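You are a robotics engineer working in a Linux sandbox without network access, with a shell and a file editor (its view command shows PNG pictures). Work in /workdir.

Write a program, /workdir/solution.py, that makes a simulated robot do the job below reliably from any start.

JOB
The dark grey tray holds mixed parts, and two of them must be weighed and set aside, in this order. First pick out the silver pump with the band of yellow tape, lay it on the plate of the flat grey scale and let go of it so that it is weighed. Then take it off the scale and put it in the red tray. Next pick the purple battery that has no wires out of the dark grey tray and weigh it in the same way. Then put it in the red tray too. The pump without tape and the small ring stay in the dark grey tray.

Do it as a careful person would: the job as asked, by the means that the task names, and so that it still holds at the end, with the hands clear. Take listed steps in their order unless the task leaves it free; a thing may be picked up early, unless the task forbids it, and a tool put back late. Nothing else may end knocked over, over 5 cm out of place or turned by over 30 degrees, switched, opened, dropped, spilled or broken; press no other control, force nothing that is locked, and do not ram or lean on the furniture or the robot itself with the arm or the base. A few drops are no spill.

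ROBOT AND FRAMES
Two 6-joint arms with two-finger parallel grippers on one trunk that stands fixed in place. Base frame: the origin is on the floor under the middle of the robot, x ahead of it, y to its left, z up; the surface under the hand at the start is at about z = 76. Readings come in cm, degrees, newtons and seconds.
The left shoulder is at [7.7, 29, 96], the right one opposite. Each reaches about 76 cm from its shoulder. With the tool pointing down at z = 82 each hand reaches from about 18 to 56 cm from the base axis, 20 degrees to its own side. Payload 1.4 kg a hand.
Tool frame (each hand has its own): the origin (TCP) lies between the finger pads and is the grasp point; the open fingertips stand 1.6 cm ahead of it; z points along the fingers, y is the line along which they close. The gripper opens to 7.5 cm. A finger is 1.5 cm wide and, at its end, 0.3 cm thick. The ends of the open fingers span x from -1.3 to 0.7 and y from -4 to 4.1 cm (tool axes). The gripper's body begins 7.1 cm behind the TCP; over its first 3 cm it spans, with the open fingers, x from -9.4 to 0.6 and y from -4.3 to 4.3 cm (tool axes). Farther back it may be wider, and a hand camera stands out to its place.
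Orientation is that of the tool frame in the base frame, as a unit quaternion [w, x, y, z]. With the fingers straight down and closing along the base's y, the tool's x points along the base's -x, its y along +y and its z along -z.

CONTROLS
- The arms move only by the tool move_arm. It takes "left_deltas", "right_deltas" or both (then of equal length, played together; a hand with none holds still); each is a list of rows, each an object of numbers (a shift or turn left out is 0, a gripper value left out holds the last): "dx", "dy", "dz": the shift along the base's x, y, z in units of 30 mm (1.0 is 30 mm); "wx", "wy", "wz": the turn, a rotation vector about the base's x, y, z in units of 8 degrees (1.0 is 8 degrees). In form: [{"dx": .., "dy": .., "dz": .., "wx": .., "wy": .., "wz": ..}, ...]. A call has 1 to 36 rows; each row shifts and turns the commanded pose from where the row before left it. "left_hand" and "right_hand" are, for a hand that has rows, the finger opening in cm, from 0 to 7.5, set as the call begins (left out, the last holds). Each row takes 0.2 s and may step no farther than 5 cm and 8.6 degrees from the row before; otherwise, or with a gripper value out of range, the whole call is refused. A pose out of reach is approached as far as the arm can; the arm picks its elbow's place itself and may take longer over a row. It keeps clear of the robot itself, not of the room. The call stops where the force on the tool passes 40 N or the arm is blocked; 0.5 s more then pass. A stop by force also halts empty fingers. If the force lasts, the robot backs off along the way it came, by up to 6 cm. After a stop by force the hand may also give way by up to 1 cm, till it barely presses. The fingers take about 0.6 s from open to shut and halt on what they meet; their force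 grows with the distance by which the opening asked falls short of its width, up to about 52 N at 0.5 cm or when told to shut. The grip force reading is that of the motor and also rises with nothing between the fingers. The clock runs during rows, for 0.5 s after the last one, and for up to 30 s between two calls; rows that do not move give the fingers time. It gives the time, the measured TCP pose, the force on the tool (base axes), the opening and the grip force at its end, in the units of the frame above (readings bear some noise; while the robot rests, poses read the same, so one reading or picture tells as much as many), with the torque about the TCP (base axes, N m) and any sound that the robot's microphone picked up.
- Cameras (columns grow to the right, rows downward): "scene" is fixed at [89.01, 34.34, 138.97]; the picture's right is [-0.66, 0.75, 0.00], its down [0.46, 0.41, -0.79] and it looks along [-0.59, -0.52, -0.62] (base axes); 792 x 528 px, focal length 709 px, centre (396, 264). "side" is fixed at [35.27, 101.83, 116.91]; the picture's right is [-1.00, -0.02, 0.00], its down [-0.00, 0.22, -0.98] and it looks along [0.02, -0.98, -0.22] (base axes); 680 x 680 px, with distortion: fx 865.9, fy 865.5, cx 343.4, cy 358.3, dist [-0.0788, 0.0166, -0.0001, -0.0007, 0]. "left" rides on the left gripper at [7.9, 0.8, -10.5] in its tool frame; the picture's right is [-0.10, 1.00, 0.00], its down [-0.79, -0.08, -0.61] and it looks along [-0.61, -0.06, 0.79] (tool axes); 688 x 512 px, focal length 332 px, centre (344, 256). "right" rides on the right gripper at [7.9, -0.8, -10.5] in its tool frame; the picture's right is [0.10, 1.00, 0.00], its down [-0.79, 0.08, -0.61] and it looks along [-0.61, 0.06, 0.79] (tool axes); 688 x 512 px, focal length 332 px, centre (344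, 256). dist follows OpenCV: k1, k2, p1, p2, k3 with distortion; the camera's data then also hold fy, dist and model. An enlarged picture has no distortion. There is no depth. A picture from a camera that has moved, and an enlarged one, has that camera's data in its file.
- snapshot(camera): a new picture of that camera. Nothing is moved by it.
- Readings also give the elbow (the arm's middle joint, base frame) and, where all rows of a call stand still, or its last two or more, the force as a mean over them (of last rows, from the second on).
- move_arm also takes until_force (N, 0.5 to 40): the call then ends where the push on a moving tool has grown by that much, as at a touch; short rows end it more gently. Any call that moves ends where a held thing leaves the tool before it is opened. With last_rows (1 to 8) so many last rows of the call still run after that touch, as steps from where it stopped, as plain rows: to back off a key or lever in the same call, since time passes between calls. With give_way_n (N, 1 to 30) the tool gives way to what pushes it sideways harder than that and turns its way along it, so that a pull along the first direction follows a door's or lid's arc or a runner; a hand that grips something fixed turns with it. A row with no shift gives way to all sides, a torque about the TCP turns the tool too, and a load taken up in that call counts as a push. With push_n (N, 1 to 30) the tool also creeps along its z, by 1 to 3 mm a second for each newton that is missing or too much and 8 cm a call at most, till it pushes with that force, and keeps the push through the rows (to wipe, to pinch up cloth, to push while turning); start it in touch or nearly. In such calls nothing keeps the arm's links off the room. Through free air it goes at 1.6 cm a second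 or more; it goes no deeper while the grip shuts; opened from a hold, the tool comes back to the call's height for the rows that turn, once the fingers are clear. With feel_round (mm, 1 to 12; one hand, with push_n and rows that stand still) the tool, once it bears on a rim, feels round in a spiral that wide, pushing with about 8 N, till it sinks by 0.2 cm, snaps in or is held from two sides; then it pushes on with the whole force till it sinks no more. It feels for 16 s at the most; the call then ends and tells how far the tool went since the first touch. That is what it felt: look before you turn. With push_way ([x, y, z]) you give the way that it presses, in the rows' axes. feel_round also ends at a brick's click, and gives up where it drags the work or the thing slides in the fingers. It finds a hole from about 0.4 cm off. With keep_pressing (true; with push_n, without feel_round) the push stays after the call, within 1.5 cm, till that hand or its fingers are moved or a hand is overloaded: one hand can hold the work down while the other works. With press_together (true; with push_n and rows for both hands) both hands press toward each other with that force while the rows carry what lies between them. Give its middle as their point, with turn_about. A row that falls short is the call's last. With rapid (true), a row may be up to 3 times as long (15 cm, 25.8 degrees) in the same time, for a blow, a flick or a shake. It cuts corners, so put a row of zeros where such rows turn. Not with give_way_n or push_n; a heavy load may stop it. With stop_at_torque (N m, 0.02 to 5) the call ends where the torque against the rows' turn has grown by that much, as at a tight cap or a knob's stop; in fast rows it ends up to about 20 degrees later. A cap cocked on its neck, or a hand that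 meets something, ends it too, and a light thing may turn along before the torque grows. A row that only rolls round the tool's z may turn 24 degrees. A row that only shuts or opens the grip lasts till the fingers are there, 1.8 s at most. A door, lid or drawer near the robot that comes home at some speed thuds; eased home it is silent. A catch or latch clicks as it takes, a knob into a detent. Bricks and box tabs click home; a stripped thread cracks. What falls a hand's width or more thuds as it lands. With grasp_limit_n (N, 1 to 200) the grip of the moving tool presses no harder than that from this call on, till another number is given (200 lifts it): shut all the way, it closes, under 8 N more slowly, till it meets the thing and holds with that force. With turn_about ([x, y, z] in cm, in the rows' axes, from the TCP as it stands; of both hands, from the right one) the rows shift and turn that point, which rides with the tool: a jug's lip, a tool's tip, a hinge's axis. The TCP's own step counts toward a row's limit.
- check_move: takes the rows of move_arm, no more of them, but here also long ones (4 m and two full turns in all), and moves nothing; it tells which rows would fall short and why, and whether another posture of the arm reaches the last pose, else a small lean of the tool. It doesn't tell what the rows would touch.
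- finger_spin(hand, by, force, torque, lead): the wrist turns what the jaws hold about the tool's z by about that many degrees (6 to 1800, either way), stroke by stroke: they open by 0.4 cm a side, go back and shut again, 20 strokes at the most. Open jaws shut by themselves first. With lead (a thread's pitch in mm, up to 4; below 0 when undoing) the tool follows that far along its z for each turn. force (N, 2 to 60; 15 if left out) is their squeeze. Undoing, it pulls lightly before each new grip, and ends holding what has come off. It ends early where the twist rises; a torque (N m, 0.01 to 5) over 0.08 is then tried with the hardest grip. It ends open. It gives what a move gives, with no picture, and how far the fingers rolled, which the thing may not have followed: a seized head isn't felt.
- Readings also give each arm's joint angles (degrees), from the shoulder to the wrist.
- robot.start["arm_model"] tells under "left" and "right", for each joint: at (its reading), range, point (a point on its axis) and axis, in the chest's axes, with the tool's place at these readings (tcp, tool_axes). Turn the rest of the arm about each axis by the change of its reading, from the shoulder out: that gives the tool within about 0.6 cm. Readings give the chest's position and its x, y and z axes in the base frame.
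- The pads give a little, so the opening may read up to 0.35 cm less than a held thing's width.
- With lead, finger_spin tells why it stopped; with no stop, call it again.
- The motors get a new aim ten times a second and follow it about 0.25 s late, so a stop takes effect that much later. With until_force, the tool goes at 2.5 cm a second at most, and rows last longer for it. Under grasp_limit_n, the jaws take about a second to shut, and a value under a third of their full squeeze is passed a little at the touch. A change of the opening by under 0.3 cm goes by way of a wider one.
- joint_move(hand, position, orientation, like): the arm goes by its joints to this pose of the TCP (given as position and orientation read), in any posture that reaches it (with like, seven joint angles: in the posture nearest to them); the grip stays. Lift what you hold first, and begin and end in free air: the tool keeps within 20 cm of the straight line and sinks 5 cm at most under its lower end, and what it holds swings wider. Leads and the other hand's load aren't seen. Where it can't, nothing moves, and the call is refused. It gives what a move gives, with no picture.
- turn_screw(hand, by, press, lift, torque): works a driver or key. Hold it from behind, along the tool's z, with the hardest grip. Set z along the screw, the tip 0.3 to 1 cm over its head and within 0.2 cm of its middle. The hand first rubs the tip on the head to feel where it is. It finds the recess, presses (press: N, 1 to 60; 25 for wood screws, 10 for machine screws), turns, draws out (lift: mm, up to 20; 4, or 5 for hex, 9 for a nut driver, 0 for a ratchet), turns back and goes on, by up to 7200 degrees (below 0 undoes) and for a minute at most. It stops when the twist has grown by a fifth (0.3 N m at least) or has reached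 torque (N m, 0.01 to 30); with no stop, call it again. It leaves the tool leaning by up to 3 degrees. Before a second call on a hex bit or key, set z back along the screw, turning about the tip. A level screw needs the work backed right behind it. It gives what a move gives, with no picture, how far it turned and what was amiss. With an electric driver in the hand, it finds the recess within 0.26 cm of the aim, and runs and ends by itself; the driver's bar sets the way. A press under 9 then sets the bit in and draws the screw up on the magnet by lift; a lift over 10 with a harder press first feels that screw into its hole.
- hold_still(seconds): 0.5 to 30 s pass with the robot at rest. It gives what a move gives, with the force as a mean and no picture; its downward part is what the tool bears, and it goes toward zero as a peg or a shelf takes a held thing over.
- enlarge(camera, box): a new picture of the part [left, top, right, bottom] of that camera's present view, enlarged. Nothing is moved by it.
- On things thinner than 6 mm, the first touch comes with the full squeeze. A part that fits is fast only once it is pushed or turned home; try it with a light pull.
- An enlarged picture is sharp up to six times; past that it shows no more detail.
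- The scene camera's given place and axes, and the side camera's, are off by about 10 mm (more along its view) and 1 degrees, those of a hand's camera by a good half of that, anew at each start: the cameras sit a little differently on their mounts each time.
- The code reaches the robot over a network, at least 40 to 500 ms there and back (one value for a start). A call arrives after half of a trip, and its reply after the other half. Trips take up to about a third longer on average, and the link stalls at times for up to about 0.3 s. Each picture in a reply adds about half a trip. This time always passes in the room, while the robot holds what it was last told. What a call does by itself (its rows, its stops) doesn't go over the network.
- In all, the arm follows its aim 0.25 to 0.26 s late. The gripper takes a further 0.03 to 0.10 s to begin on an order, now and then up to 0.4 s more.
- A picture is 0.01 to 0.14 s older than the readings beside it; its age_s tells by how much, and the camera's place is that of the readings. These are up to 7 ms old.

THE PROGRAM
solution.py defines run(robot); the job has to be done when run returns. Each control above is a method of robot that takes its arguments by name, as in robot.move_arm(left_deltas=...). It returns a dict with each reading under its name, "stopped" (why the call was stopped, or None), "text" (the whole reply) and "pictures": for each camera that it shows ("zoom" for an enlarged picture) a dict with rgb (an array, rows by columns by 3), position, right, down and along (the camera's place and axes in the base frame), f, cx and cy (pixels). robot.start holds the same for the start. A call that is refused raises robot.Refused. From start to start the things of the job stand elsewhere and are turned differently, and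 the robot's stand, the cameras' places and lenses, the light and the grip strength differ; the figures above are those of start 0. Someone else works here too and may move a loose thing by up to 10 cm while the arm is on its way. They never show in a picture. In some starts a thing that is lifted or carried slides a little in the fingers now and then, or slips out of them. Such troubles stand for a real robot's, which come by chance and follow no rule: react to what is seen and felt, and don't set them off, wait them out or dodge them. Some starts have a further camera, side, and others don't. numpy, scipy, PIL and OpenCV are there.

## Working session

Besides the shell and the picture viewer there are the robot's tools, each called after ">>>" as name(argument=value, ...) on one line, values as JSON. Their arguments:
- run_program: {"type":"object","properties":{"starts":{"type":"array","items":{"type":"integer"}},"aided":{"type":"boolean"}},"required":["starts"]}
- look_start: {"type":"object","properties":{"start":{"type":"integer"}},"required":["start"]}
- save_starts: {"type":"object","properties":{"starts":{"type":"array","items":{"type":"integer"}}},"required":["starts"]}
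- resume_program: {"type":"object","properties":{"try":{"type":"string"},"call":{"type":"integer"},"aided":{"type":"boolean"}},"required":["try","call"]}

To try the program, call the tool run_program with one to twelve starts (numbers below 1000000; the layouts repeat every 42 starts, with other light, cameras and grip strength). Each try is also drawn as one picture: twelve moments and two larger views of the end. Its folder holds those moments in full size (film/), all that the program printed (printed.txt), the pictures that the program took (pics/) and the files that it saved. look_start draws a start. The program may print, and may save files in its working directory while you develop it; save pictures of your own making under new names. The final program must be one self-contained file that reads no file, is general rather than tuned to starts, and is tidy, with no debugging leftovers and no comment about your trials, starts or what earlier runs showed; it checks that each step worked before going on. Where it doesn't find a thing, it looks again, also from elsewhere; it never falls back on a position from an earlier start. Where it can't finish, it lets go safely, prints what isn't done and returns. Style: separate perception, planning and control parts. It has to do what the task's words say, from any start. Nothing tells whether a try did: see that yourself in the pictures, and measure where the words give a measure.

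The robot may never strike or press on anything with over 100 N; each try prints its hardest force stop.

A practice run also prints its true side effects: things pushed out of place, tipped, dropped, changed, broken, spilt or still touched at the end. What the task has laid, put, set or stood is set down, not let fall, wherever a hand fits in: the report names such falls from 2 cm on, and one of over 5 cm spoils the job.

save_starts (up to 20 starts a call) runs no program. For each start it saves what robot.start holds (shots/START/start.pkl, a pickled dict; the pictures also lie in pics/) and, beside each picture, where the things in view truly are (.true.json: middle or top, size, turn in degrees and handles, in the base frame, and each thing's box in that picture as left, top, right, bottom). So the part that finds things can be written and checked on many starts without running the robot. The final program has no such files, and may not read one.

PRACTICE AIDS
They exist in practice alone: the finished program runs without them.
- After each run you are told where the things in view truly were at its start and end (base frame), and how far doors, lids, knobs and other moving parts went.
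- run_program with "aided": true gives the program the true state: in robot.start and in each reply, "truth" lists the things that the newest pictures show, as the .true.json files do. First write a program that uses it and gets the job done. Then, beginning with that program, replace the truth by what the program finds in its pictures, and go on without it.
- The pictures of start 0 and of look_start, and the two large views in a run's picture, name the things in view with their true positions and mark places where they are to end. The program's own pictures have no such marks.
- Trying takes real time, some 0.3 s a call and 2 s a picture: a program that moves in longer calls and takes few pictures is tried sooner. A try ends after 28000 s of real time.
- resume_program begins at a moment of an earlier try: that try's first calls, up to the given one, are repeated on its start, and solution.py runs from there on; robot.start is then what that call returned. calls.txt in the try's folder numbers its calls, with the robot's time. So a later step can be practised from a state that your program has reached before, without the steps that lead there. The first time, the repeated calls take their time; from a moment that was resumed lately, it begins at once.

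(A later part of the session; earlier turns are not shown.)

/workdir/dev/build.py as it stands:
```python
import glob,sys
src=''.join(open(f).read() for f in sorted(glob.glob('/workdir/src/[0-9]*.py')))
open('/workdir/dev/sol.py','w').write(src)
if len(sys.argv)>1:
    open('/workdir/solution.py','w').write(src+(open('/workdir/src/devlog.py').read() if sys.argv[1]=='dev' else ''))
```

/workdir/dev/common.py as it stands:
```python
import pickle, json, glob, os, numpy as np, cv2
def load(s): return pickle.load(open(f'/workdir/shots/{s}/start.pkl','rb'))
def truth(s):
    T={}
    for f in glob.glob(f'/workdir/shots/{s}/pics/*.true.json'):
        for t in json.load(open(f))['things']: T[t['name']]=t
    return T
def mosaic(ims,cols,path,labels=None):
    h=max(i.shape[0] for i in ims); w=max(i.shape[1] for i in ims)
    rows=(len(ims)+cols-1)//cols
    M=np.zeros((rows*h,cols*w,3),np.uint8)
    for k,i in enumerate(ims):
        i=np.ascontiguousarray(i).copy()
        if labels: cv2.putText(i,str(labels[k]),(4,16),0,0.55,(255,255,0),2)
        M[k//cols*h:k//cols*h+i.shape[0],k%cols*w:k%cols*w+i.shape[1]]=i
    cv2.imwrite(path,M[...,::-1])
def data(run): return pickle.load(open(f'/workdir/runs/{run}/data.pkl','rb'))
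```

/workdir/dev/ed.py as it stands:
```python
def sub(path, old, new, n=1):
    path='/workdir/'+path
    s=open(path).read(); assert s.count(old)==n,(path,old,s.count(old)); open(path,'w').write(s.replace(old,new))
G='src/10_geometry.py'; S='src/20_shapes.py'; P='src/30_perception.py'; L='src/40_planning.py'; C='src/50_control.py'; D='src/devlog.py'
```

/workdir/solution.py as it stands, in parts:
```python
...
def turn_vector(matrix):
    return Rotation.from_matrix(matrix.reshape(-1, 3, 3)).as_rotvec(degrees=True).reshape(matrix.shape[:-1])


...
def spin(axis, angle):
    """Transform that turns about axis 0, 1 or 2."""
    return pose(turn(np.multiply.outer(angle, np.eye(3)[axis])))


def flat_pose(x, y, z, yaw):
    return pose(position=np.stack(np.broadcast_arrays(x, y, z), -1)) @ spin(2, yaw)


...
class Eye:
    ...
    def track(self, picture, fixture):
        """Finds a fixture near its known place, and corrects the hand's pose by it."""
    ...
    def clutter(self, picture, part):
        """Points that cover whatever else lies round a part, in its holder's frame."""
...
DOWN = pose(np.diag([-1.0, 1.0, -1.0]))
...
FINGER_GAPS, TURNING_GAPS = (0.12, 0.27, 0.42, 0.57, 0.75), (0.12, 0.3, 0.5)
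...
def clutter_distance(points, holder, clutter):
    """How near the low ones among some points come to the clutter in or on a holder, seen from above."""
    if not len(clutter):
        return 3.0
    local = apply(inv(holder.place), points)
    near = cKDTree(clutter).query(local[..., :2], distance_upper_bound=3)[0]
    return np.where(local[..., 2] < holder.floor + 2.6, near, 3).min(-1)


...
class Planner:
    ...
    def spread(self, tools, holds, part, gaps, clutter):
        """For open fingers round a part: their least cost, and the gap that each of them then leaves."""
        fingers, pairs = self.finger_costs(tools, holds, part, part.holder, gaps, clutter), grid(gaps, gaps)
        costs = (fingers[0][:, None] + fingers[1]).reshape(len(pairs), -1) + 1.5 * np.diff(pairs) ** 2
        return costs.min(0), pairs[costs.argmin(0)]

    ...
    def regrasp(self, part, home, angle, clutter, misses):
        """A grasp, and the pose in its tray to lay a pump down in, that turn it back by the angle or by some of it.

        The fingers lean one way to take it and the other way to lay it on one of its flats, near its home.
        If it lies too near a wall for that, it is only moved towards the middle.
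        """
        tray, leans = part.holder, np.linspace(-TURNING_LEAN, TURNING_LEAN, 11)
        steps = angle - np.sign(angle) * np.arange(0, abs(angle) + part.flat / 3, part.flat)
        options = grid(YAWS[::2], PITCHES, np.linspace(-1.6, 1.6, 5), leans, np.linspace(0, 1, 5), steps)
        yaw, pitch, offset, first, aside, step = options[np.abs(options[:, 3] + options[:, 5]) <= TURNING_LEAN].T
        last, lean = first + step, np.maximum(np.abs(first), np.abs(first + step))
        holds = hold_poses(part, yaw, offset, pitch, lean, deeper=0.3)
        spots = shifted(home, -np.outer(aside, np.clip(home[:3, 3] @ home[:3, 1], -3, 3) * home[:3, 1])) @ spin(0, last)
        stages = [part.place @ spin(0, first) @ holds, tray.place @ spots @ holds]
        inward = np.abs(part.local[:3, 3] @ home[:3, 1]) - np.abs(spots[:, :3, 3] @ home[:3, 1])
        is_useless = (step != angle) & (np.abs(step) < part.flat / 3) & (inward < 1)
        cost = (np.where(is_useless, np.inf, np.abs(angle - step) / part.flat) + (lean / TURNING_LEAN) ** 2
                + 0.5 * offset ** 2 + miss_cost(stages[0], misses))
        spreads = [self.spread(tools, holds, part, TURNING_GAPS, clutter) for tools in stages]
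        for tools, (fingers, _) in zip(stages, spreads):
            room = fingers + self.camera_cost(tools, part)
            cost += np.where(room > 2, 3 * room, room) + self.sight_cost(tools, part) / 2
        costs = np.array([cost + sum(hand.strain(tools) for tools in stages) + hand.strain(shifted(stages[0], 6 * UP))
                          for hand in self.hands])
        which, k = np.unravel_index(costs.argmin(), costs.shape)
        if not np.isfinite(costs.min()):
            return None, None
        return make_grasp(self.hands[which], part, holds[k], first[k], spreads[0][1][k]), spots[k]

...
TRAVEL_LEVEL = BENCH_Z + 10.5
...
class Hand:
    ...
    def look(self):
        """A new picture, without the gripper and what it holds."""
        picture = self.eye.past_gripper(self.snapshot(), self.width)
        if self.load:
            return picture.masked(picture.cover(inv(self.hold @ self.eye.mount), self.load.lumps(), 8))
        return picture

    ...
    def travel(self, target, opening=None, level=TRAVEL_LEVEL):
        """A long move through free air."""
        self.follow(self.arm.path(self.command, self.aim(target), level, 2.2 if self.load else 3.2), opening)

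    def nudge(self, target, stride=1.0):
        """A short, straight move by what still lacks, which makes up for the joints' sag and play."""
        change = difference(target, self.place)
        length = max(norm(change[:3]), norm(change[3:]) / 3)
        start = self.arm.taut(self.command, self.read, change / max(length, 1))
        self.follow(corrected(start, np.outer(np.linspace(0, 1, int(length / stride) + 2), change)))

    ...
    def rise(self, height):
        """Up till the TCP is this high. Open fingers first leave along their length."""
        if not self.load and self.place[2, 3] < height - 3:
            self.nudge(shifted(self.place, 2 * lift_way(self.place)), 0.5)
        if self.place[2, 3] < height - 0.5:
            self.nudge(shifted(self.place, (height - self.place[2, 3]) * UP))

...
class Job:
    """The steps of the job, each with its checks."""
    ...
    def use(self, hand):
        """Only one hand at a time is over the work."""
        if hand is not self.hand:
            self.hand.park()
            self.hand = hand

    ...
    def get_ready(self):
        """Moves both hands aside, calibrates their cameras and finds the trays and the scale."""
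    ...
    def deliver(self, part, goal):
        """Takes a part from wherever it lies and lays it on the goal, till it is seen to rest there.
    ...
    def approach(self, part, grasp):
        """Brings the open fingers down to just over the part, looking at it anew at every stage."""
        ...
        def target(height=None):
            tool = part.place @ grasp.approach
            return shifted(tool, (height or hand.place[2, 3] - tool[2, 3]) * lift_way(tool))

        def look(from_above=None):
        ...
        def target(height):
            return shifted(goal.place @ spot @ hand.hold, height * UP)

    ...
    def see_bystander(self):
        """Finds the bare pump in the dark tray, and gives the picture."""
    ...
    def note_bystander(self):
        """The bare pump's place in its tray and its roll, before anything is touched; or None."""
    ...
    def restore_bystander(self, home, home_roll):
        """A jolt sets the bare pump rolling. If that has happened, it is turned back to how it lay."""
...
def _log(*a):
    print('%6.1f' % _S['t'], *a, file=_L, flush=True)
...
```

View /tmp/a.png

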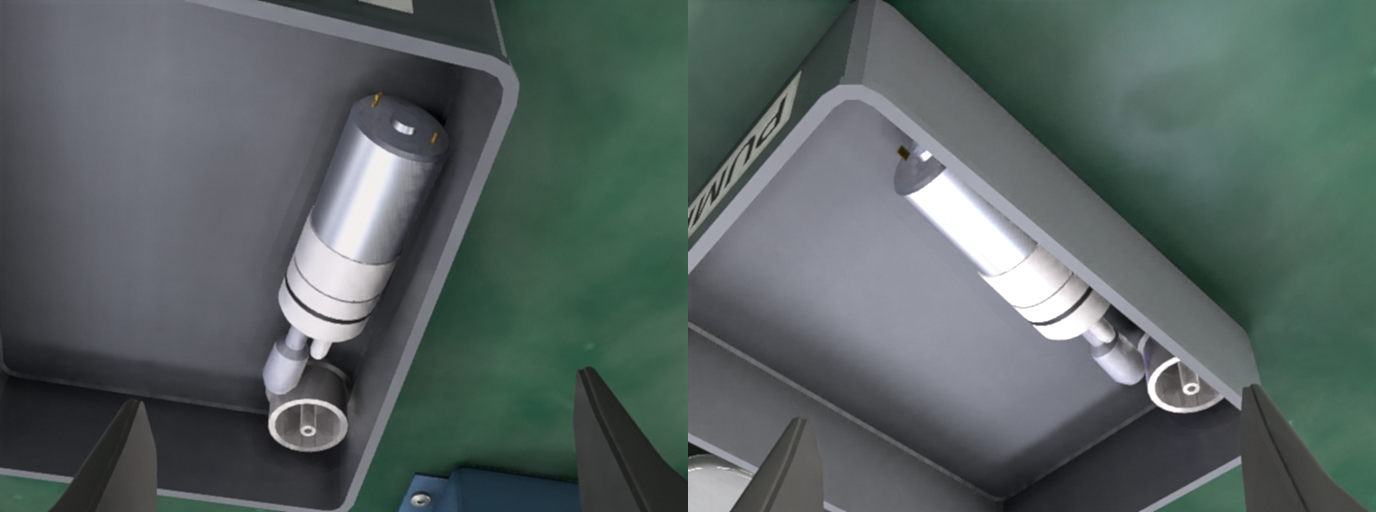

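```bash
cd /workdir/dev; cat > ../src/rolltest.py <<'EOF'


# ---- development: pushes the bare pump against the walls, to test the turning back ----
def _work(self):
    self.get_ready()
    home = self.note_bystander()
    sc = self.scene
    for part in sc.parts:
        self.deliver(part, sc.target)
    self.open_steps = []
    pump, tray = sc.bystander, sc.source
    for way, high in ((1, 1.5), (1, 0.9)) if int(self.robot.start['left_position'][0] * 100) % 2 else ((1, 1.9), (-1, 1.5)):
        self.see_bystander(); self.use(self.hands[0]); hand = self.hand
        side = way * np.sign(home[0][1, 3]); x, y = pump.local[:2, 3]
        def at(y, z): return tray.place @ flat_pose(x, y, tray.floor + z + 1.5, 0 if home[0][0, 0] > 0 else 180) @ spin(1, -20) @ DOWN
        hand.travel(at(y - side * 2.1, 6), 0); hand.eye.track(hand.look(), tray)
        hand.nudge(at(y - side * 2.1, high + 1)); hand.eye.track(hand.look(), tray); hand.nudge(at(y - side * 2.1, high))
        hand.nudge(at(side * 2.55, high), 0.3); hand.nudge(at(side * 2.0, high + 0.5)); hand.rise(TRAVEL_LEVEL)
        _log('PUSHED')
        try:
            self.restore_bystander(*home)
        except Stuck as reason:
            print('Stuck', reason)
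Job.work = _work
EOF
python3 - <<'EOF'
from ed import *
sub(L,'''        spreads = [self.spread(tools, holds, part, TURNING_GAPS, clutter) for tools in stages]
''','''        spreads = [self.spread(tools, holds, part, TURNING_GAPS, clutter) for tools in stages]
''')
sub(L,'''    near = cKDTree(clutter).query(local[..., :2], distance_upper_bound=3)[0]
    return np.where(local[..., 2] < holder.floor + 2.6, near, 3).min(-1)
''','''    is_low, near = local[..., 2] < holder.floor + 2.6, np.full(local.shape[:-1], 3.0)
    near[is_low] = cKDTree(np.unique(clutter.round(1), axis=0)).query(local[is_low, :2], distance_upper_bound=3)[0]
    return np.minimum(near.min(-1), 3)
''')
EOF
python3 build.py dev; cat ../src/rolltest.py >> ../solution.py; python3 - <<'EOF'
from rp import *; import time
class R:
    start=load(0)
job=Job(R); sc=job.scene
sc.source.place=flat_pose(50,12,76,0); sc.scale.place=flat_pose(58,-5,76,0); sc.target.place=flat_pose(45,-30,76,0)
for p in sc.parts: p.holder=sc.target; p.local=flat_pose(0,0,1.5,0)
p=sc.bystander; p.holder=sc.source; home=flat_pose(-1.9,2.6,1.5,0); p.local=flat_pose(-1.6,3.9,1.5,-7)
ring=np.random.rand(3000,2)*2.6+[4.3,2.8]; t=time.time()
g,s=job.planner.regrasp(p,home,-33,ring,[]); print(time.time()-t, turn_vector((g.approach@inv(g.hold))[:3,:3])[0],turn_vector(s[:3,:3])[0])
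EOF
```

```text
2.198155164718628 24.999999999999996 -8.0
```

>>> run_program(starts=[1413,1502,2000,2011], aided=true)

```text
start 1413: the program ran to its end; ended at 1707 s after 1314 calls; force stops 1, the hardest at 40 N; side effects: none; picture: runs/039_start1413/film.png
truly, at the start (base frame, cm): yellow-taped pump middle [50.0, 9.5, 77.5], turned -4.0 degrees; bench scale pan top [59.8, -5.0, 77.8], turned -90.0 degrees; reject tray middle [41.0, -30.3, 78.0], turned -131.0 degrees; bare battery cell middle [55.4, 11.9, 77.0], turned -89.0 degrees; bench scale tare button middle [49.4, -10.5, 77.9], slid to -0.0 (shut 0.0, open 0.2); bench scale middle [58.0, -5.0, 76.9], turned -90.0 degrees; tester vent valve middle [62.6, 46.3, 80.9], turned to 0.0 degrees (shut 0.0, open 90.0); tester run button middle [62.6, 51.7, 80.2], slid to -0.0 (shut 0.0, open 0.3); pump tray middle [50.0, 12.0, 78.0], turned -90.0 degrees; bare pump middle [49.4, 14.6, 77.5], turned 0.0 degrees; charger power switch middle [62.6, 25.0, 80.5], turned to 0.0 degrees (shut 0.0, open 90.0)
truly, at the end (base frame, cm): yellow-taped pump middle [41.7, -30.3, 77.5], turned -44.0 degrees; bench scale pan top [59.8, -5.0, 77.8], turned -90.0 degrees; reject tray middle [41.3, -30.1, 78.0], turned -132.0 degrees; bare battery cell middle [45.7, -30.3, 77.0], turned -43.0 degrees; bare pump middle [49.7, 15.5, 77.5], turned -4.0 degrees; tester vent valve middle [62.6, 46.3, 80.9], turned to 0.0 degrees (shut 0.0, open 90.0); tester run button middle [62.6, 51.7, 80.2], slid to -0.0 (shut 0.0, open 0.3); pump tray middle [50.1, 12.0, 78.0], turned -90.0 degrees; charger power switch middle [62.6, 25.0, 80.5], turned to 0.0 degrees (shut 0.0, open 90.0); spare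 bottle collar middle [55.9, 16.1, 77.1], turned -92.0 degrees; bench scale tare button middle [49.4, -10.5, 77.9], slid to -0.0 (shut 0.0, open 0.2)
truly, parts that move: bench scale tare button slides from 0 (shut) to 2 (open) mm: -0 at the start, -0 to -0 on the way, -0 at the end; tester vent valve turns from 0 (shut) to 90 (open) degrees: 0 at the start, 0 to 0 on the way, 0 at the end; tester run button slides from 0 (shut) to 3 (open) mm: -0 at the start, -0 to -0 on the way, -0 at the end; charger power switch turns from 0 (shut) to 90 (open) degrees: 0 at the start, 0 to 0 on the way, 0 at the end; charger contact slide slides from 0 (shut) to 16 (open) mm: 16 at the start, 16 to 16 on the way, 16 at the end
Trying anew with the taped pump: stopped in row 7 (right hand): the held thing left the tool; the commanded pose is now the measured one
Trying anew with the taped pump: the fingers met something
Trying anew with the taped pump: it is not where it was
Trying anew with the bare battery: stopped in row 2 (left hand): the force on the tool passed its limit at 40 N (the readings are from after the stop); the commanded pose is now the measured one
Trying anew with the bare battery: the red tray is out of reach

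start 1502: the program ran to its end; ended at 365 s after 215 calls; force stops 0; side effects: none; picture: runs/039_start1502/film.png
truly, at the start (base frame, cm): yellow-taped pump middle [55.0, 19.5, 77.5], turned -4.0 degrees; bench scale pan top [64.8, 5.0, 77.8], turned -90.0 degrees; reject tray middle [49.2, -23.0, 78.0], turned -132.0 degrees; bare battery cell middle [60.4, 21.9, 77.0], turned -89.0 degrees; bench scale tare button middle [54.4, -0.5, 77.9], slid to -0.0 (shut 0.0, open 0.2)
truly, at the end (base frame, cm): yellow-taped pump middle [47.6, -22.6, 77.5], turned -81.0 degrees; bench scale pan top [64.8, 5.0, 77.8], turned -90.0 degrees; reject tray middle [49.0, -22.9, 78.0], turned -131.0 degrees; bare battery cell middle [44.4, -22.3, 77.0], turned -85.0 degrees; bare pump middle [54.5, 25.9, 77.5], turned -4.0 degrees; pump tray middle [55.0, 22.0, 78.0], turned -90.0 degrees; spare bottle collar middle [60.6, 26.1, 77.1], turned -90.0 degrees; charger power switch middle [67.6, 35.0, 80.5], turned to 0.0 degrees (shut 0.0, open 90.0)
truly, parts that move: bench scale tare button slides from 0 (shut) to 2 (open) mm: -0 at the start, -0 to -0 on the way, -0 at the end; charger power switch turns from 0 (shut) to 90 (open) degrees: 0 at the start, 0 to 0 on the way, 0 at the end; charger contact slide slides from 0 (shut) to 16 (open) mm: 16 at the start, 16 to 16 on the way, 16 at the end; tester vent valve turns from 0 (shut) to 90 (open) degrees: 0 at the start, 0 to 0 on the way, 0 at the end

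start 2000: the program ran to its end; ended at 942 s after 500 calls; force stops 0; side effects: none; picture: runs/039_start2000/film.png
truly, at the start (base frame, cm): yellow-taped pump middle [50.0, 4.5, 77.5], turned -4.0 degrees; bench scale pan top [59.8, -10.0, 77.8], turned -90.0 degrees; reject tray middle [37.3, -33.6, 78.0], turned -117.0 degrees; bare battery cell middle [55.4, 6.9, 77.0], turned -89.0 degrees; bench scale tare button middle [49.4, -15.5, 77.9], slid to -0.0 (shut 0.0, open 0.2); tester vent valve middle [62.6, 41.3, 80.9], turned to 0.0 degrees (shut 0.0, open 90.0); tester run button middle [62.6, 46.7, 80.2], slid to -0.0 (shut 0.0, open 0.3); bench scale middle [58.0, -10.0, 76.9], turned -90.0 degrees; pump tray middle [50.0, 7.0, 78.0], turned -90.0 degrees; bare pump middle [49.4, 9.6, 77.5], turned 0.0 degrees
truly, at the end (base frame, cm): yellow-taped pump middle [37.6, -34.9, 77.5], turned -28.0 degrees; bench scale pan top [59.8, -10.0, 77.8], turned -90.0 degrees; reject tray middle [37.3, -33.6, 78.0], turned -117.0 degrees; bare battery cell middle [36.6, -30.0, 77.0], turned 153.0 degrees; tester vent valve middle [62.6, 41.3, 80.9], turned to 0.0 degrees (shut 0.0, open 90.0); bench scale tare button middle [49.4, -15.5, 77.9], slid to -0.0 (shut 0.0, open 0.2); tester run button middle [62.6, 46.7, 80.2], slid to -0.0 (shut 0.0, open 0.3)
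truly, parts that move: bench scale tare button slides from 0 (shut) to 2 (open) mm: -0 at the start, -0 to -0 on the way, -0 at the end; tester vent valve turns from 0 (shut) to 90 (open) degrees: 0 at the start, 0 to 0 on the way, 0 at the end; tester run button slides from 0 (shut) to 3 (open) mm: -0 at the start, -0 to -0 on the way, -0 at the end; charger power switch turns from 0 (shut) to 90 (open) degrees: 0 at the start, 0 to 0 on the way, 0 at the end; charger contact slide slides from 0 (shut) to 16 (open) mm: 16 at the start, 16 to 16 on the way, 16 at the end

start 2011: the program ran to its end; ended at 423 s after 282 calls; force stops 0; side effects: none; picture: runs/039_start2011/film.png
truly, at the start (base frame, cm): yellow-taped pump middle [45.0, 9.5, 77.5], turned -4.0 degrees; bench scale pan top [54.8, -5.0, 77.8], turned -90.0 degrees; reject tray middle [44.2, -36.7, 78.0], turned -93.0 degrees; bare battery cell middle [50.4, 11.9, 77.0], turned -89.0 degrees; bench scale tare button middle [44.4, -10.5, 77.9], slid to -0.0 (shut 0.0, open 0.2); bench scale middle [53.0, -5.0, 76.9], turned -90.0 degrees; tester vent valve middle [57.6, 46.3, 80.9], turned to 0.0 degrees (shut 0.0, open 90.0); tester run button middle [57.6, 51.7, 80.2], slid to -0.0 (shut 0.0, open 0.3); pump tray middle [45.0, 12.0, 78.0], turned -90.0 degrees; bare pump middle [44.4, 14.6, 77.5], turned 0.0 degrees; charger power switch middle [57.6, 25.0, 80.5], turned to 0.0 degrees (shut 0.0, open 90.0); charger contact slide middle [64.0, 33.6, 81.4], slid to 1.6 (shut 0.0, open 1.6); spare bottle collar middle [50.6, 16.1, 77.1], turned -90.0 degrees; tester clamp slide middle [65.2, 61.4, 81.9], slid to 2.0 (shut 0.0, open 2.0)
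truly, at the end (base frame, cm): yellow-taped pump middle [44.4, -37.1, 77.5], turned -4.0 degrees; bench scale pan top [54.8, -5.0, 77.8], turned -90.0 degrees; reject tray middle [44.2, -36.7, 78.0], turned -93.0 degrees; bare battery cell middle [44.2, -33.3, 77.0], turned 176.0 degrees; tester vent valve middle [57.6, 46.3, 80.9], turned to 0.0 degrees (shut 0.0, open 90.0); bare pump middle [44.5, 15.8, 77.5], turned -3.0 degrees; charger power switch middle [57.6, 25.0, 80.5], turned to 0.0 degrees (shut 0.0, open 90.0); pump tray middle [45.0, 12.0, 78.0], turned -90.0 degrees; spare bottle collar middle [50.6, 16.1, 77.1], turned -90.0 degrees; bench scale tare button middle [44.4, -10.5, 77.9], slid to -0.0 (shut 0.0, open 0.2); charger contact slide middle [64.0, 33.6, 81.4], slid to 1.6 (shut 0.0, open 1.6)
truly, parts that move: bench scale tare button slides from 0 (shut) to 2 (open) mm: -0 at the start, -0 to -0 on the way, -0 at the end; tester vent valve turns from 0 (shut) to 90 (open) degrees: 0 at the start, 0 to 0 on the way, 0 at the end; tester run button slides from 0 (shut) to 3 (open) mm: -0 at the start, -0 to -0 on the way, -0 at the end; charger power switch turns from 0 (shut) to 90 (open) degrees: 0 at the start, 0 to 0 on the way, 0 at the end; charger contact slide slides from 0 (shut) to 16 (open) mm: 16 at the start, 16 to 16 on the way, 16 at the end; tester clamp slide slides from 0 (shut) to 20 (open) mm: 20 at the start, 20 to 20 on the way, 20 at the end; green start button slides from 0 (shut) to 3 (open) mm: -0 at the start, -0 to -0 on the way, -0 at the end; red stop button slides from 0 (shut) to 3 (open) mm: -0 at the start, -0 to -0 on the way, -0 at the end
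Trying anew with the taped pump: stopped in row 16 (right hand): the held thing left the tool; the commanded pose is now the measured one
Trying anew with the taped pump: stopped in row 8 (right hand): the held thing left the tool; the commanded pose is now the measured one
```

```bash
cd /workdir; for s in 1413 1502 2000 2011; do echo == $s; grep -E "PLAN regrasp|ROLL|SETBACK|PUSHED" runs/039_start$s/log.txt | cut -c1-200; done
```

```text
== 1413
  42.0 ROLL -3.0 TRUE 0
 100.2 SETBACK stopped in row 7 (right hand): the held thing left the tool; the commanded pose is now the measured one
 156.0 SETBACK the fingers met something
 209.3 SETBACK it is not where it was
 387.5 SETBACK stopped in row 2 (left hand): the force on the tool passed its limit at 40 N (the readings are from after the stop); the commanded pose is now the measured one
 413.8 SETBACK the red tray is out of reach
 599.9 PUSHED
 616.3 ROLL 90.0 TRUE 90
 616.3 PLAN regrasp -93.0 ('left', '[-0.61 -0.43 1.24 yaw0.0 roll15.0 pitch25.0]', '[-2.64 0.44 2.74 yaw-0.7 roll-18.0 pitch24.9]', '(-2.03 0.03 1.50 y-0.7 p-0.1)') 2.0s
 692.8 ROLL 108.0 TRUE 108
 692.8 PLAN regrasp -111.0 ('left', '[-0.30 -0.20 1.11 yaw-0.0 roll10.0 pitch15.0]', '[-2.32 0.88 2.60 yaw-0.7 roll-11.0 pitch14.9]', '(-2.03 0.66 1.50 y-0.7 p-0.1)') 2.1s
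 763.2 ROLL 90.0 TRUE 90
 763.2 PLAN regrasp -93.0 ('left', '[-0.35 -0.34 1.26 yaw-0.0 roll15.0 pitch15.0]', '[-2.38 0.43 2.74 yaw-0.7 roll-18.0 pitch14.9]', '(-2.03 0.03 1.50 y-0.7 p-0.1)') 2.1s
 834.6 ROLL 90.0 TRUE 91
 834.6 PLAN regrasp -93.0 ('left', '[-0.35 -0.34 1.26 yaw-0.0 roll15.0 pitch15.0]', '[-2.38 0.43 2.74 yaw-0.7 roll-18.0 pitch14.9]', '(-2.03 0.03 1.50 y-0.7 p-0.1)') 1.9s
 905.2 ROLL 120.0 TRUE 120
 905.2 PLAN regrasp -123.0 ('left', '[-0.35 -0.34 1.26 yaw-0.0 roll15.0 pitch15.0]', '[-2.38 0.43 2.74 yaw-0.7 roll-18.0 pitch14.9]', '(-2.03 0.03 1.50 y-0.7 p-0.1)') 2.0s
 976.1 ROLL 84.0 TRUE 84
 976.1 PLAN regrasp -87.0 ('left', '[-0.33 -0.32 1.19 yaw-0.0 roll15.0 pitch15.0]', '[-2.35 0.92 2.70 yaw-0.7 roll-12.0 pitch14.9]', '(-2.03 0.66 1.50 y-0.7 p-0.1)') 1.9s
1041.5 ROLL 84.0 TRUE 85
1041.5 PLAN regrasp -87.0 ('left', '[-0.33 -0.32 1.19 yaw-0.0 roll15.0 pitch15.0]', '[-2.35 0.92 2.70 yaw-0.7 roll-12.0 pitch14.9]', '(-2.03 0.66 1.50 y-0.7 p-0.1)') 1.8s
1110.5 ROLL 90.0 TRUE 90
1110.5 PLAN regrasp -93.0 ('left', '[-0.35 -0.34 1.26 yaw-0.0 roll15.0 pitch15.0]', '[-2.38 0.43 2.74 yaw-0.7 roll-18.0 pitch14.9]', '(-2.03 0.03 1.50 y-0.7 p-0.1)') 1.8s
1182.7 ROLL 120.0 TRUE 120
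1182.7 PLAN regrasp -123.0 ('left', '[-0.35 -0.34 1.26 yaw-0.0 roll15.0 pitch15.0]', '[-2.38 0.43 2.74 yaw-0.7 roll-18.0 pitch14.9]', '(-2.03 0.03 1.50 y-0.7 p-0.1)') 2.0s
1252.6 ROLL 90.0 TRUE 90
1252.6 PLAN regrasp -93.0 ('left', '[-0.35 -0.34 1.26 yaw-0.0 roll15.0 pitch15.0]', '[-2.38 0.43 2.74 yaw-0.7 roll-18.0 pitch14.9]', '(-2.03 0.03 1.50 y-0.7 p-0.1)') 1.5s
1319.6 ROLL 60.0 TRUE 60
1319.6 PLAN regrasp -63.0 ('left', '[-0.35 -0.34 1.26 yaw-0.0 roll15.0 pitch15.0]', '[-2.38 0.43 2.74 yaw-0.7 roll-18.0 pitch14.9]', '(-2.03 0.03 1.50 y-0.7 p-0.1)') 1.9s
1387.9 ROLL 138.0 TRUE 139
1387.9 PLAN regrasp -141.0 ('left', '[-0.24 0.00 1.36 yaw-0.0 roll0.0 pitch10.0]', '[-2.27 0.52 2.77 yaw-0.7 roll-21.0 pitch9.9]', '(-2.03 0.03 1.50 y-0.7 p-0.1)') 1.4s
1454.9 ROLL 120.0 TRUE 120
1454.9 PLAN regrasp -123.0 ('left', '[-0.35 -0.34 1.26 yaw-0.0 roll15.0 pitch15.0]', '[-2.38 0.43 2.74 yaw-0.7 roll-18.0 pitch14.9]', '(-2.03 0.03 1.50 y-0.7 p-0.1)') 1.9s
1526.4 ROLL 90.0 TRUE 90
1526.4 PLAN regrasp -93.0 ('left', '[-0.35 -0.34 1.26 yaw-0.0 roll15.0 pitch15.0]', '[-2.38 0.43 2.74 yaw-0.7 roll-18.0 pitch14.9]', '(-2.03 0.03 1.50 y-0.7 p-0.1)') 2.1s
1593.2 ROLL 60.0 TRUE 60
1593.2 PLAN regrasp -63.0 ('left', '[-0.35 -0.34 1.26 yaw-0.0 roll15.0 pitch15.0]', '[-2.38 0.43 2.74 yaw-0.7 roll-18.0 pitch14.9]', '(-2.03 0.03 1.50 y-0.7 p-0.1)') 2.2s
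1662.3 ROLL -3.0 TRUE 0
1686.0 PUSHED
1702.1 ROLL -3.0 TRUE 0
== 1502
  72.2 ROLL 0.0 TRUE 0
 302.6 PUSHED
 320.5 ROLL -3.0 TRUE 0
 342.3 PUSHED
 359.7 ROLL -6.0 TRUE 0
== 2000
  54.8 ROLL 3.0 TRUE 0
 352.0 PUSHED
 373.8 ROLL -30.0 TRUE 30
 373.8 PLAN regrasp 33.0 ('left', '[1.07 -0.58 1.32 yaw0.0 roll20.0 pitch20.0]', '[-0.95 1.99 2.82 yaw-1.3 roll23.0 pitch19.9]', '(-2.01 2.57 1.49 y-1.2 p-0.1)') 1.7s
 480.3 ROLL -33.0 TRUE 30
 480.3 PLAN regrasp 36.0 ('left', '[-0.19 -0.10 1.10 yaw-0.0 roll5.0 pitch10.0]', '[-2.24 1.10 2.58 yaw-1.3 roll11.0 pitch9.9]', '(-2.04 1.31 1.49 y-1.2 p-0.1)') 1.9s
 571.6 ROLL 60.0 TRUE 60
 571.6 PLAN regrasp -57.0 ('left', '[-0.45 -0.32 1.19 yaw-0.0 roll15.0 pitch20.0]', '[-2.50 0.94 2.70 yaw-1.2 roll-12.0 pitch19.9]', '(-2.05 0.68 1.49 y-1.2 p-0.1)') 1.7s
 672.8 ROLL 33.0 TRUE 30
 672.8 PLAN regrasp -30.0 ('left', '[-0.45 -0.32 1.19 yaw-0.0 roll15.0 pitch20.0]', '[-2.49 1.01 2.69 yaw-1.2 roll-15.0 pitch19.9]', '(-2.05 0.68 1.49 y-1.2 p-0.1)') 2.2s
 775.4 ROLL 0.0 TRUE 0
 806.0 PUSHED
 828.2 ROLL 3.0 TRUE 0
 828.2 PLAN regrasp 0.0 ('left', '[-0.50 0.55 1.25 yaw-0.0 roll-20.0 pitch20.0]', '[-2.55 0.52 2.78 yaw-1.2 roll-20.0 pitch19.9]', '(-2.07 0.04 1.49 y-1.2 p-0.1)') 1.6s
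 933.9 ROLL 0.0 TRUE 0
== 2011
  47.0 ROLL 0.0 TRUE 0
 112.8 SETBACK stopped in row 16 (right hand): the held thing left the tool; the commanded pose is now the measured one
 160.3 SETBACK stopped in row 8 (right hand): the held thing left the tool; the commanded pose is now the measured one
 361.6 PUSHED
 377.6 ROLL -3.0 TRUE 0
 399.2 PUSHED
 417.4 ROLL 0.0 TRUE 0
```

```bash
cd /workdir; awk '$1>600 && $1<1400' runs/039_start1413/log.txt | grep -E "WATCH|ROLL" | sed -E "s/\('yellow.*\('bare p', /(/" | awk '{ if ($2=="ROLL") printf "\n%s ROLL %s: ", $1,$3; else { gsub(/[\[\](),]/,""); printf "%s y%s z%s t%s | ", ($3=="None"?"":substr($3,1,4)), $5,$6,$8 } }'; echo;  awk '$1>470 && $1<580' runs/039_start2000/log.txt | grep -E "WATCH|ROLL" | sed -E "s/\('yellow.*\('bare p', /(/" | awk '{ if ($2=="ROLL") printf "\n%s ROLL %s: ", $1,$3; else { gsub(/[\[\](),]/,""); printf "%s y%s z%s t%s | ", ($3=="None"?"":substr($3,1,4)), $5,$6,$8 } }'; echo; awk '$1>865 && $1<897' runs/039_start1413/log.txt | cut -c1-190 | sed -E "s/\('yellow.*\('bare p', /(/"
```

```text
 y15.3 z77.5 t90 | 
616.3 ROLL 90.0:  y15.2 z77.5 t89 |  y15.2 z78.2 t88 | 0.19 y12.0 z77.5 t55 |  y11.7 z77.5 t70 |  y10.8 z77.5 t108 |  y10.8 z77.5 t108 |  y10.8 z77.5 t108 | 
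692.8 ROLL 108.0:  y10.8 z77.5 t115 |  y10.7 z78.1 t115 | 0.20 y12.5 z77.5 t94 |  y12.3 z77.5 t90 |  y12.3 z77.5 t90 |  y12.3 z77.5 t90 |  y12.3 z77.5 t90 | 
763.2 ROLL 90.0:  y12.4 z77.5 t89 |  y12.3 z78.2 t89 | 0.13 y12.1 z77.5 t56 |  y11.6 z77.5 t90 |  y11.6 z77.5 t90 |  y11.6 z77.5 t91 |  y11.6 z77.5 t91 | 
834.6 ROLL 90.0:  y11.7 z77.5 t89 |  y11.5 z78.3 t89 | 0.17 y12.2 z77.5 t57 |  y12.1 z77.5 t60 |  y10.9 z77.5 t113 |  y10.8 z77.5 t120 |  y10.8 z77.5 t120 | 
905.2 ROLL 120.0:  y10.9 z77.5 t120 |  y10.8 z78.1 t119 | 0.12 y12.1 z77.5 t87 |  y12.1 z77.5 t83 |  y12.1 z77.5 t84 |  y12.1 z77.5 t84 |  y12.1 z77.5 t84 | 
976.1 ROLL 84.0:  y12.2 z77.5 t83 |  y12.1 z78.0 t82 | 0.15 y12.6 z77.5 t55 |  y12.5 z77.5 t62 |  y12.5 z77.5 t61 |  y12.0 z77.5 t85 |  y12.0 z77.5 t85 | 
1041.5 ROLL 84.0:  y12.1 z77.5 t85 |  y11.9 z78.1 t84 | 0.17 y12.6 z77.5 t57 |  y12.6 z77.5 t57 |  y12.7 z77.5 t53 |  y11.9 z77.5 t90 |  y11.9 z77.5 t90 | 
1110.5 ROLL 90.0:  y12.0 z77.5 t89 |  y12.0 z78.0 t89 | 0.19 y12.0 z77.5 t57 |  y11.9 z77.5 t62 |  y10.8 z77.5 t114 |  y10.8 z77.5 t120 |  y10.8 z77.5 t120 | 
1182.7 ROLL 120.0:  y11.0 z77.5 t119 |  y10.8 z78.5 t118 | 0.19 y11.9 z77.5 t85 |  y11.9 z77.5 t90 |  y11.9 z77.5 t90 |  y11.9 z77.5 t90 |  y11.9 z77.5 t90 | 
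1252.6 ROLL 90.0:  y11.9 z77.5 t90 |  y11.8 z78.1 t90 | 0.14 y12.0 z77.5 t57 |  y11.9 z77.5 t60 |  y11.9 z77.5 t60 |  y11.9 z77.5 t60 |  y11.9 z77.5 t60 | 
1319.6 ROLL 60.0:  y12.0 z77.5 t60 |  y11.8 z78.5 t59 | 0.17 y12.0 z77.5 t26 |  y12.0 z77.5 t30 |  y11.0 z77.5 t76 |  y9.6 z77.5 t139 |  y9.6 z77.5 t139 | 
1387.9 ROLL 138.0: 

480.3 ROLL -33.0:  y9.5 z77.5 t30 |  y9.4 z78.1 t30 | 0.18 y8.1 z77.6 t24 |  y8.0 z77.5 t20 |  y7.3 z77.5 t13 |  y6.2 z77.5 t60 |  y6.2 z77.5 t60 | 
571.6 ROLL 60.0: 
 865.6 #635 move_arm TEXT ['stops so far: 1, the hardest at 40 N']
 865.6 #635 l 1 [48.19 10.80 78.65 yaw4.5 roll15.0 pitch16.1] lag [ 0.31 -0.3   0.16  0.35 -1.92  0.08] w3.37 g0 F [ 1.  0. -0.]
 867.8 #636 move_arm TEXT ['stops so far: 1, the hardest at 40 N']
 867.8 #636 l 5 [48.23 10.86 78.64 yaw4.4 roll15.0 pitch16.4] lag [ 0.35 -0.24  0.15  0.39 -2.15 -0.05] w2.40 g30 F [ 3. -2. -0.]
 867.8    WATCH None ([49.5, 11.7, 77.5], 2.0, 89)
 867.8 > lift_off
 868.9 #638 move_arm TEXT ['stops so far: 1, the hardest at 40 N']
 868.9 #638 l 1 [48.15 10.90 78.70 yaw4.4 roll15.1 pitch16.1] lag [ 0.15 -0.14 -0.14  0.72 -1.52 -0.01] w2.40 g30 F [-0.  0. -1.]
 869.9 #639 move_arm TEXT ['stops so far: 1, the hardest at 40 N']
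 869.9 #639 l 1 [48.28 10.88 78.80 yaw4.5 roll15.0 pitch16.4] lag [ 0.16 -0.09 -0.39  0.81 -1.36  0.07] w2.40 g30 F [ 5. -3. -1.]
 870.9 #640 move_arm TEXT ['stops so far: 1, the hardest at 40 N']
 870.9 #640 l 1 [48.27 10.74 78.99 yaw4.4 roll15.0 pitch16.6] lag [ 0.03 -0.16 -0.55  1.05 -1.17 -0.06] w2.40 g30 F [ 4. -2. -2.]
 871.9 #641 move_arm TEXT ['stops so far: 1, the hardest at 40 N']
 871.9 #641 l 1 [48.52 10.60 79.48 yaw4.7 roll14.5 pitch17.4] lag [ 0.16 -0.24 -0.41  0.82 -1.61  0.01] w2.40 g30 F [ 5. -3. -2.]
 871.9    WATCH None ([49.8, 11.5, 78.3], 2.0, 89)
 871.9 > nudge [48.52 10.60 80.08 yaw4.7 roll14.5 pitch17.4]
 873.2 #643 move_arm TEXT ['stops so far: 1, the hardest at 40 N']
 873.2 #643 l 2 [48.58 10.57 80.43 yaw4.8 roll14.1 pitch17.5] lag [ 0.04 -0.18 -0.63  0.81 -1.11  0.07] w2.40 g30 F [ 4. -1. -2.]
 873.2 > nudge [47.71 12.15 79.84 yaw1.2 roll-18.0 pitch14.9]
 876.4 #644 move_arm TEXT ['stops so far: 1, the hardest at 40 N']
 876.4 #644 l 12 [47.92 11.99 80.72 yaw3.3 roll-18.0 pitch14.9] lag [ 0.15 -0.28 -0.11  1.12 -1.03  1.26] w2.37 g30 F [ 5. -2. -2.]
 876.4   track pic147 dark grey tray True 93/78/69 (50.19 11.88 76.00 y1.9 p0.0) TRUE (50.00 12.10 76.00 y0.0 p0.0) err [ 0.    0.   -0.49  1.56  1.58  0.  ] 0.6s
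 876.4 > nudge [47.80 12.24 79.64 yaw1.2 roll-18.0 pitch14.9]
 878.4 #646 move_arm TEXT ['stops so far: 1, the hardest at 40 N']
 878.4 #646 l 2 [47.82 12.24 80.15 yaw1.2 roll-18.8 pitch15.6] lag [ 0.24 -0.29  0.62  0.29 -2.1   1.46] w2.37 g30 F [-5.  1.  1.]
 878.4   track pic148 dark grey tray True 91/76/69 (50.15 11.89 76.00 y1.9 p0.0) TRUE (50.00 12.10 76.00 y0.0 p0.0) err [ 0.    0.   -0.4   1.44  1.49  0.  ] 0.7s
 878.4   held_part pic149 85/90/100 85/90/100 (-0.64 0.03 0.37 y-0.4 p-1.5)
 878.4 > touch_down [48.38 12.12 78.41 yaw1.6 roll-18.0 pitch16.2]
 878.4 > nudge [48.38 12.12 78.81 yaw1.6 roll-18.0 pitch16.2]
 881.7 #649 move_arm TEXT ['stops so far: 1, the hardest at 40 N']
 881.7 #649 l 3 [48.12 12.13 78.73 yaw1.4 roll-17.7 pitch15.8] lag [ 0.02 -0.13  0.57  0.39 -1.73  0.9 ] w2.37 g30 F [-4.  2. -0.]
 882.7 #650 move_arm TEXT ['stops so far: 1, the hardest at 40 N']
 882.7 #650 l 1 [48.18 12.09 78.61 yaw1.4 roll-17.7 pitch15.8] lag [ 0.08 -0.17  0.75  0.39 -1.73  0.9 ] w2.37 g30 F [-3.  2.  1.]
 883.7 #651 move_arm TEXT ['stops so far: 1, the hardest at 40 N']
 883.7 #651 l 1 [48.20 12.07 78.58 yaw1.4 roll-17.8 pitch15.8] lag [ 0.1  -0.19  1.02  0.26 -1.75  0.89] w2.37 g31 F [-4.  2.  2.]
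 884.7 #652 move_arm TEXT ['stops so far: 1, the hardest at 40 N']
 884.7 #652 l 1 [48.20 12.05 78.62 yaw1.4 roll-17.8 pitch15.8] lag [ 0.1  -0.21  0.61  0.26 -1.75  0.89] w2.37 g30 F [-3.  2.  1.]
 884.7    WATCH 0.17618226272361426 ([49.5, 12.2, 77.5], -1.0, 57)
 886.6 #654 move_arm TEXT ['stops so far: 1, the hardest at 40 N']
 886.6 #654 l 5 [48.39 11.99 78.68 yaw1.3 roll-18.0 pitch16.1] lag [ 0.29 -0.27  0.67  0.04 -1.98  0.9 ] w2.88 g0 F [-3.  1.  0.]
 886.6    WATCH None ([49.5, 12.1, 77.5], -1.0, 60)
 888.7 #656 move_arm TEXT ['stops so far: 1, the hardest at 40 N']
 888.7 #656 l 5 [48.38 11.92 78.75 yaw1.3 roll-18.1 pitch16.1] lag [ 0.28 -0.34  0.74 -0.07 -1.98  0.88] w4.32 g0 F [-3.  2.  1.]
 888.7    WATCH None ([49.4, 10.9, 77.5], -1.0, 113)
 888.7 > nudge [48.36 12.57 80.75 yaw1.3 roll-18.1 pitch16.1] 0.5
 890.8 #658 move_arm TEXT ['stops so far: 1, the hardest at 40 N']
 890.8 #658 l 6 [48.55 12.40 80.76 yaw1.6 roll-18.1 pitch16.5] lag [ 0.06 -0.4  -0.35  0.37 -0.99  1.32] w4.32 g0 F [-2.  0. -2.]
 890.8 > nudge [48.55 12.40 86.50 yaw1.6 roll-18.1 pitch16.5]
 892.9 #659 move_arm TEXT ['stops so far: 1, the hardest at 40 N']
 892.9 #659 l 7 [48.87 12.33 87.25 yaw1.1 roll-18.4 pitch17.6] lag [ 0.12 -0.4  -0.41  0.33 -1.04  1.24] w4.32 g0 F [-0. -1. -2.]
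 892.9    WATCH None ([49.4, 10.8, 77.5], -1.0, 120)
 892.9    WATCH None ([49.4, 10.8, 77.5], -1.0, 120)
 892.9 > find dark grey tray 0
 892.9 > look_at [50.15 11.89 76.  ] 24.0 0
 895.0 #662 move_arm TEXT ['stops so far: 1, the hardest at 40 N']
 895.0 #662 l 5 [49.63 12.07 88.94 yaw-21.4 roll-0.4 pitch13.1] lag [ 0.45 -0.42  0.84 -1.49 -2.68  0.94] w7.46 g0 F [-6.  3. -0.]
 895.0   detect pic150 dark grey tray True 97/94/87 51/49/91 61/50/68 (50.12 11.71 76.00 y1.6 p0.0) TRUE (50.00 12.10 76.00 y0.0 p0.0) err [ 0.    0.   -0.21  1.85  1.65  0.  ] 2.2s
 895.0   sweep pic150 True 58/100/100 53/99/100 68/94/100 ('(-1.97 -1.25 1.50 y-1.3 p-0.1)', 'TRUE (-1.89 -1.28 1.50 y-1.0 p0.0)')
 895.0   clutter 116
 895.0 > look_at [48.18 10.4  77.5 ] 24.0 30 [ 0.42  0.3  -0.85]
```

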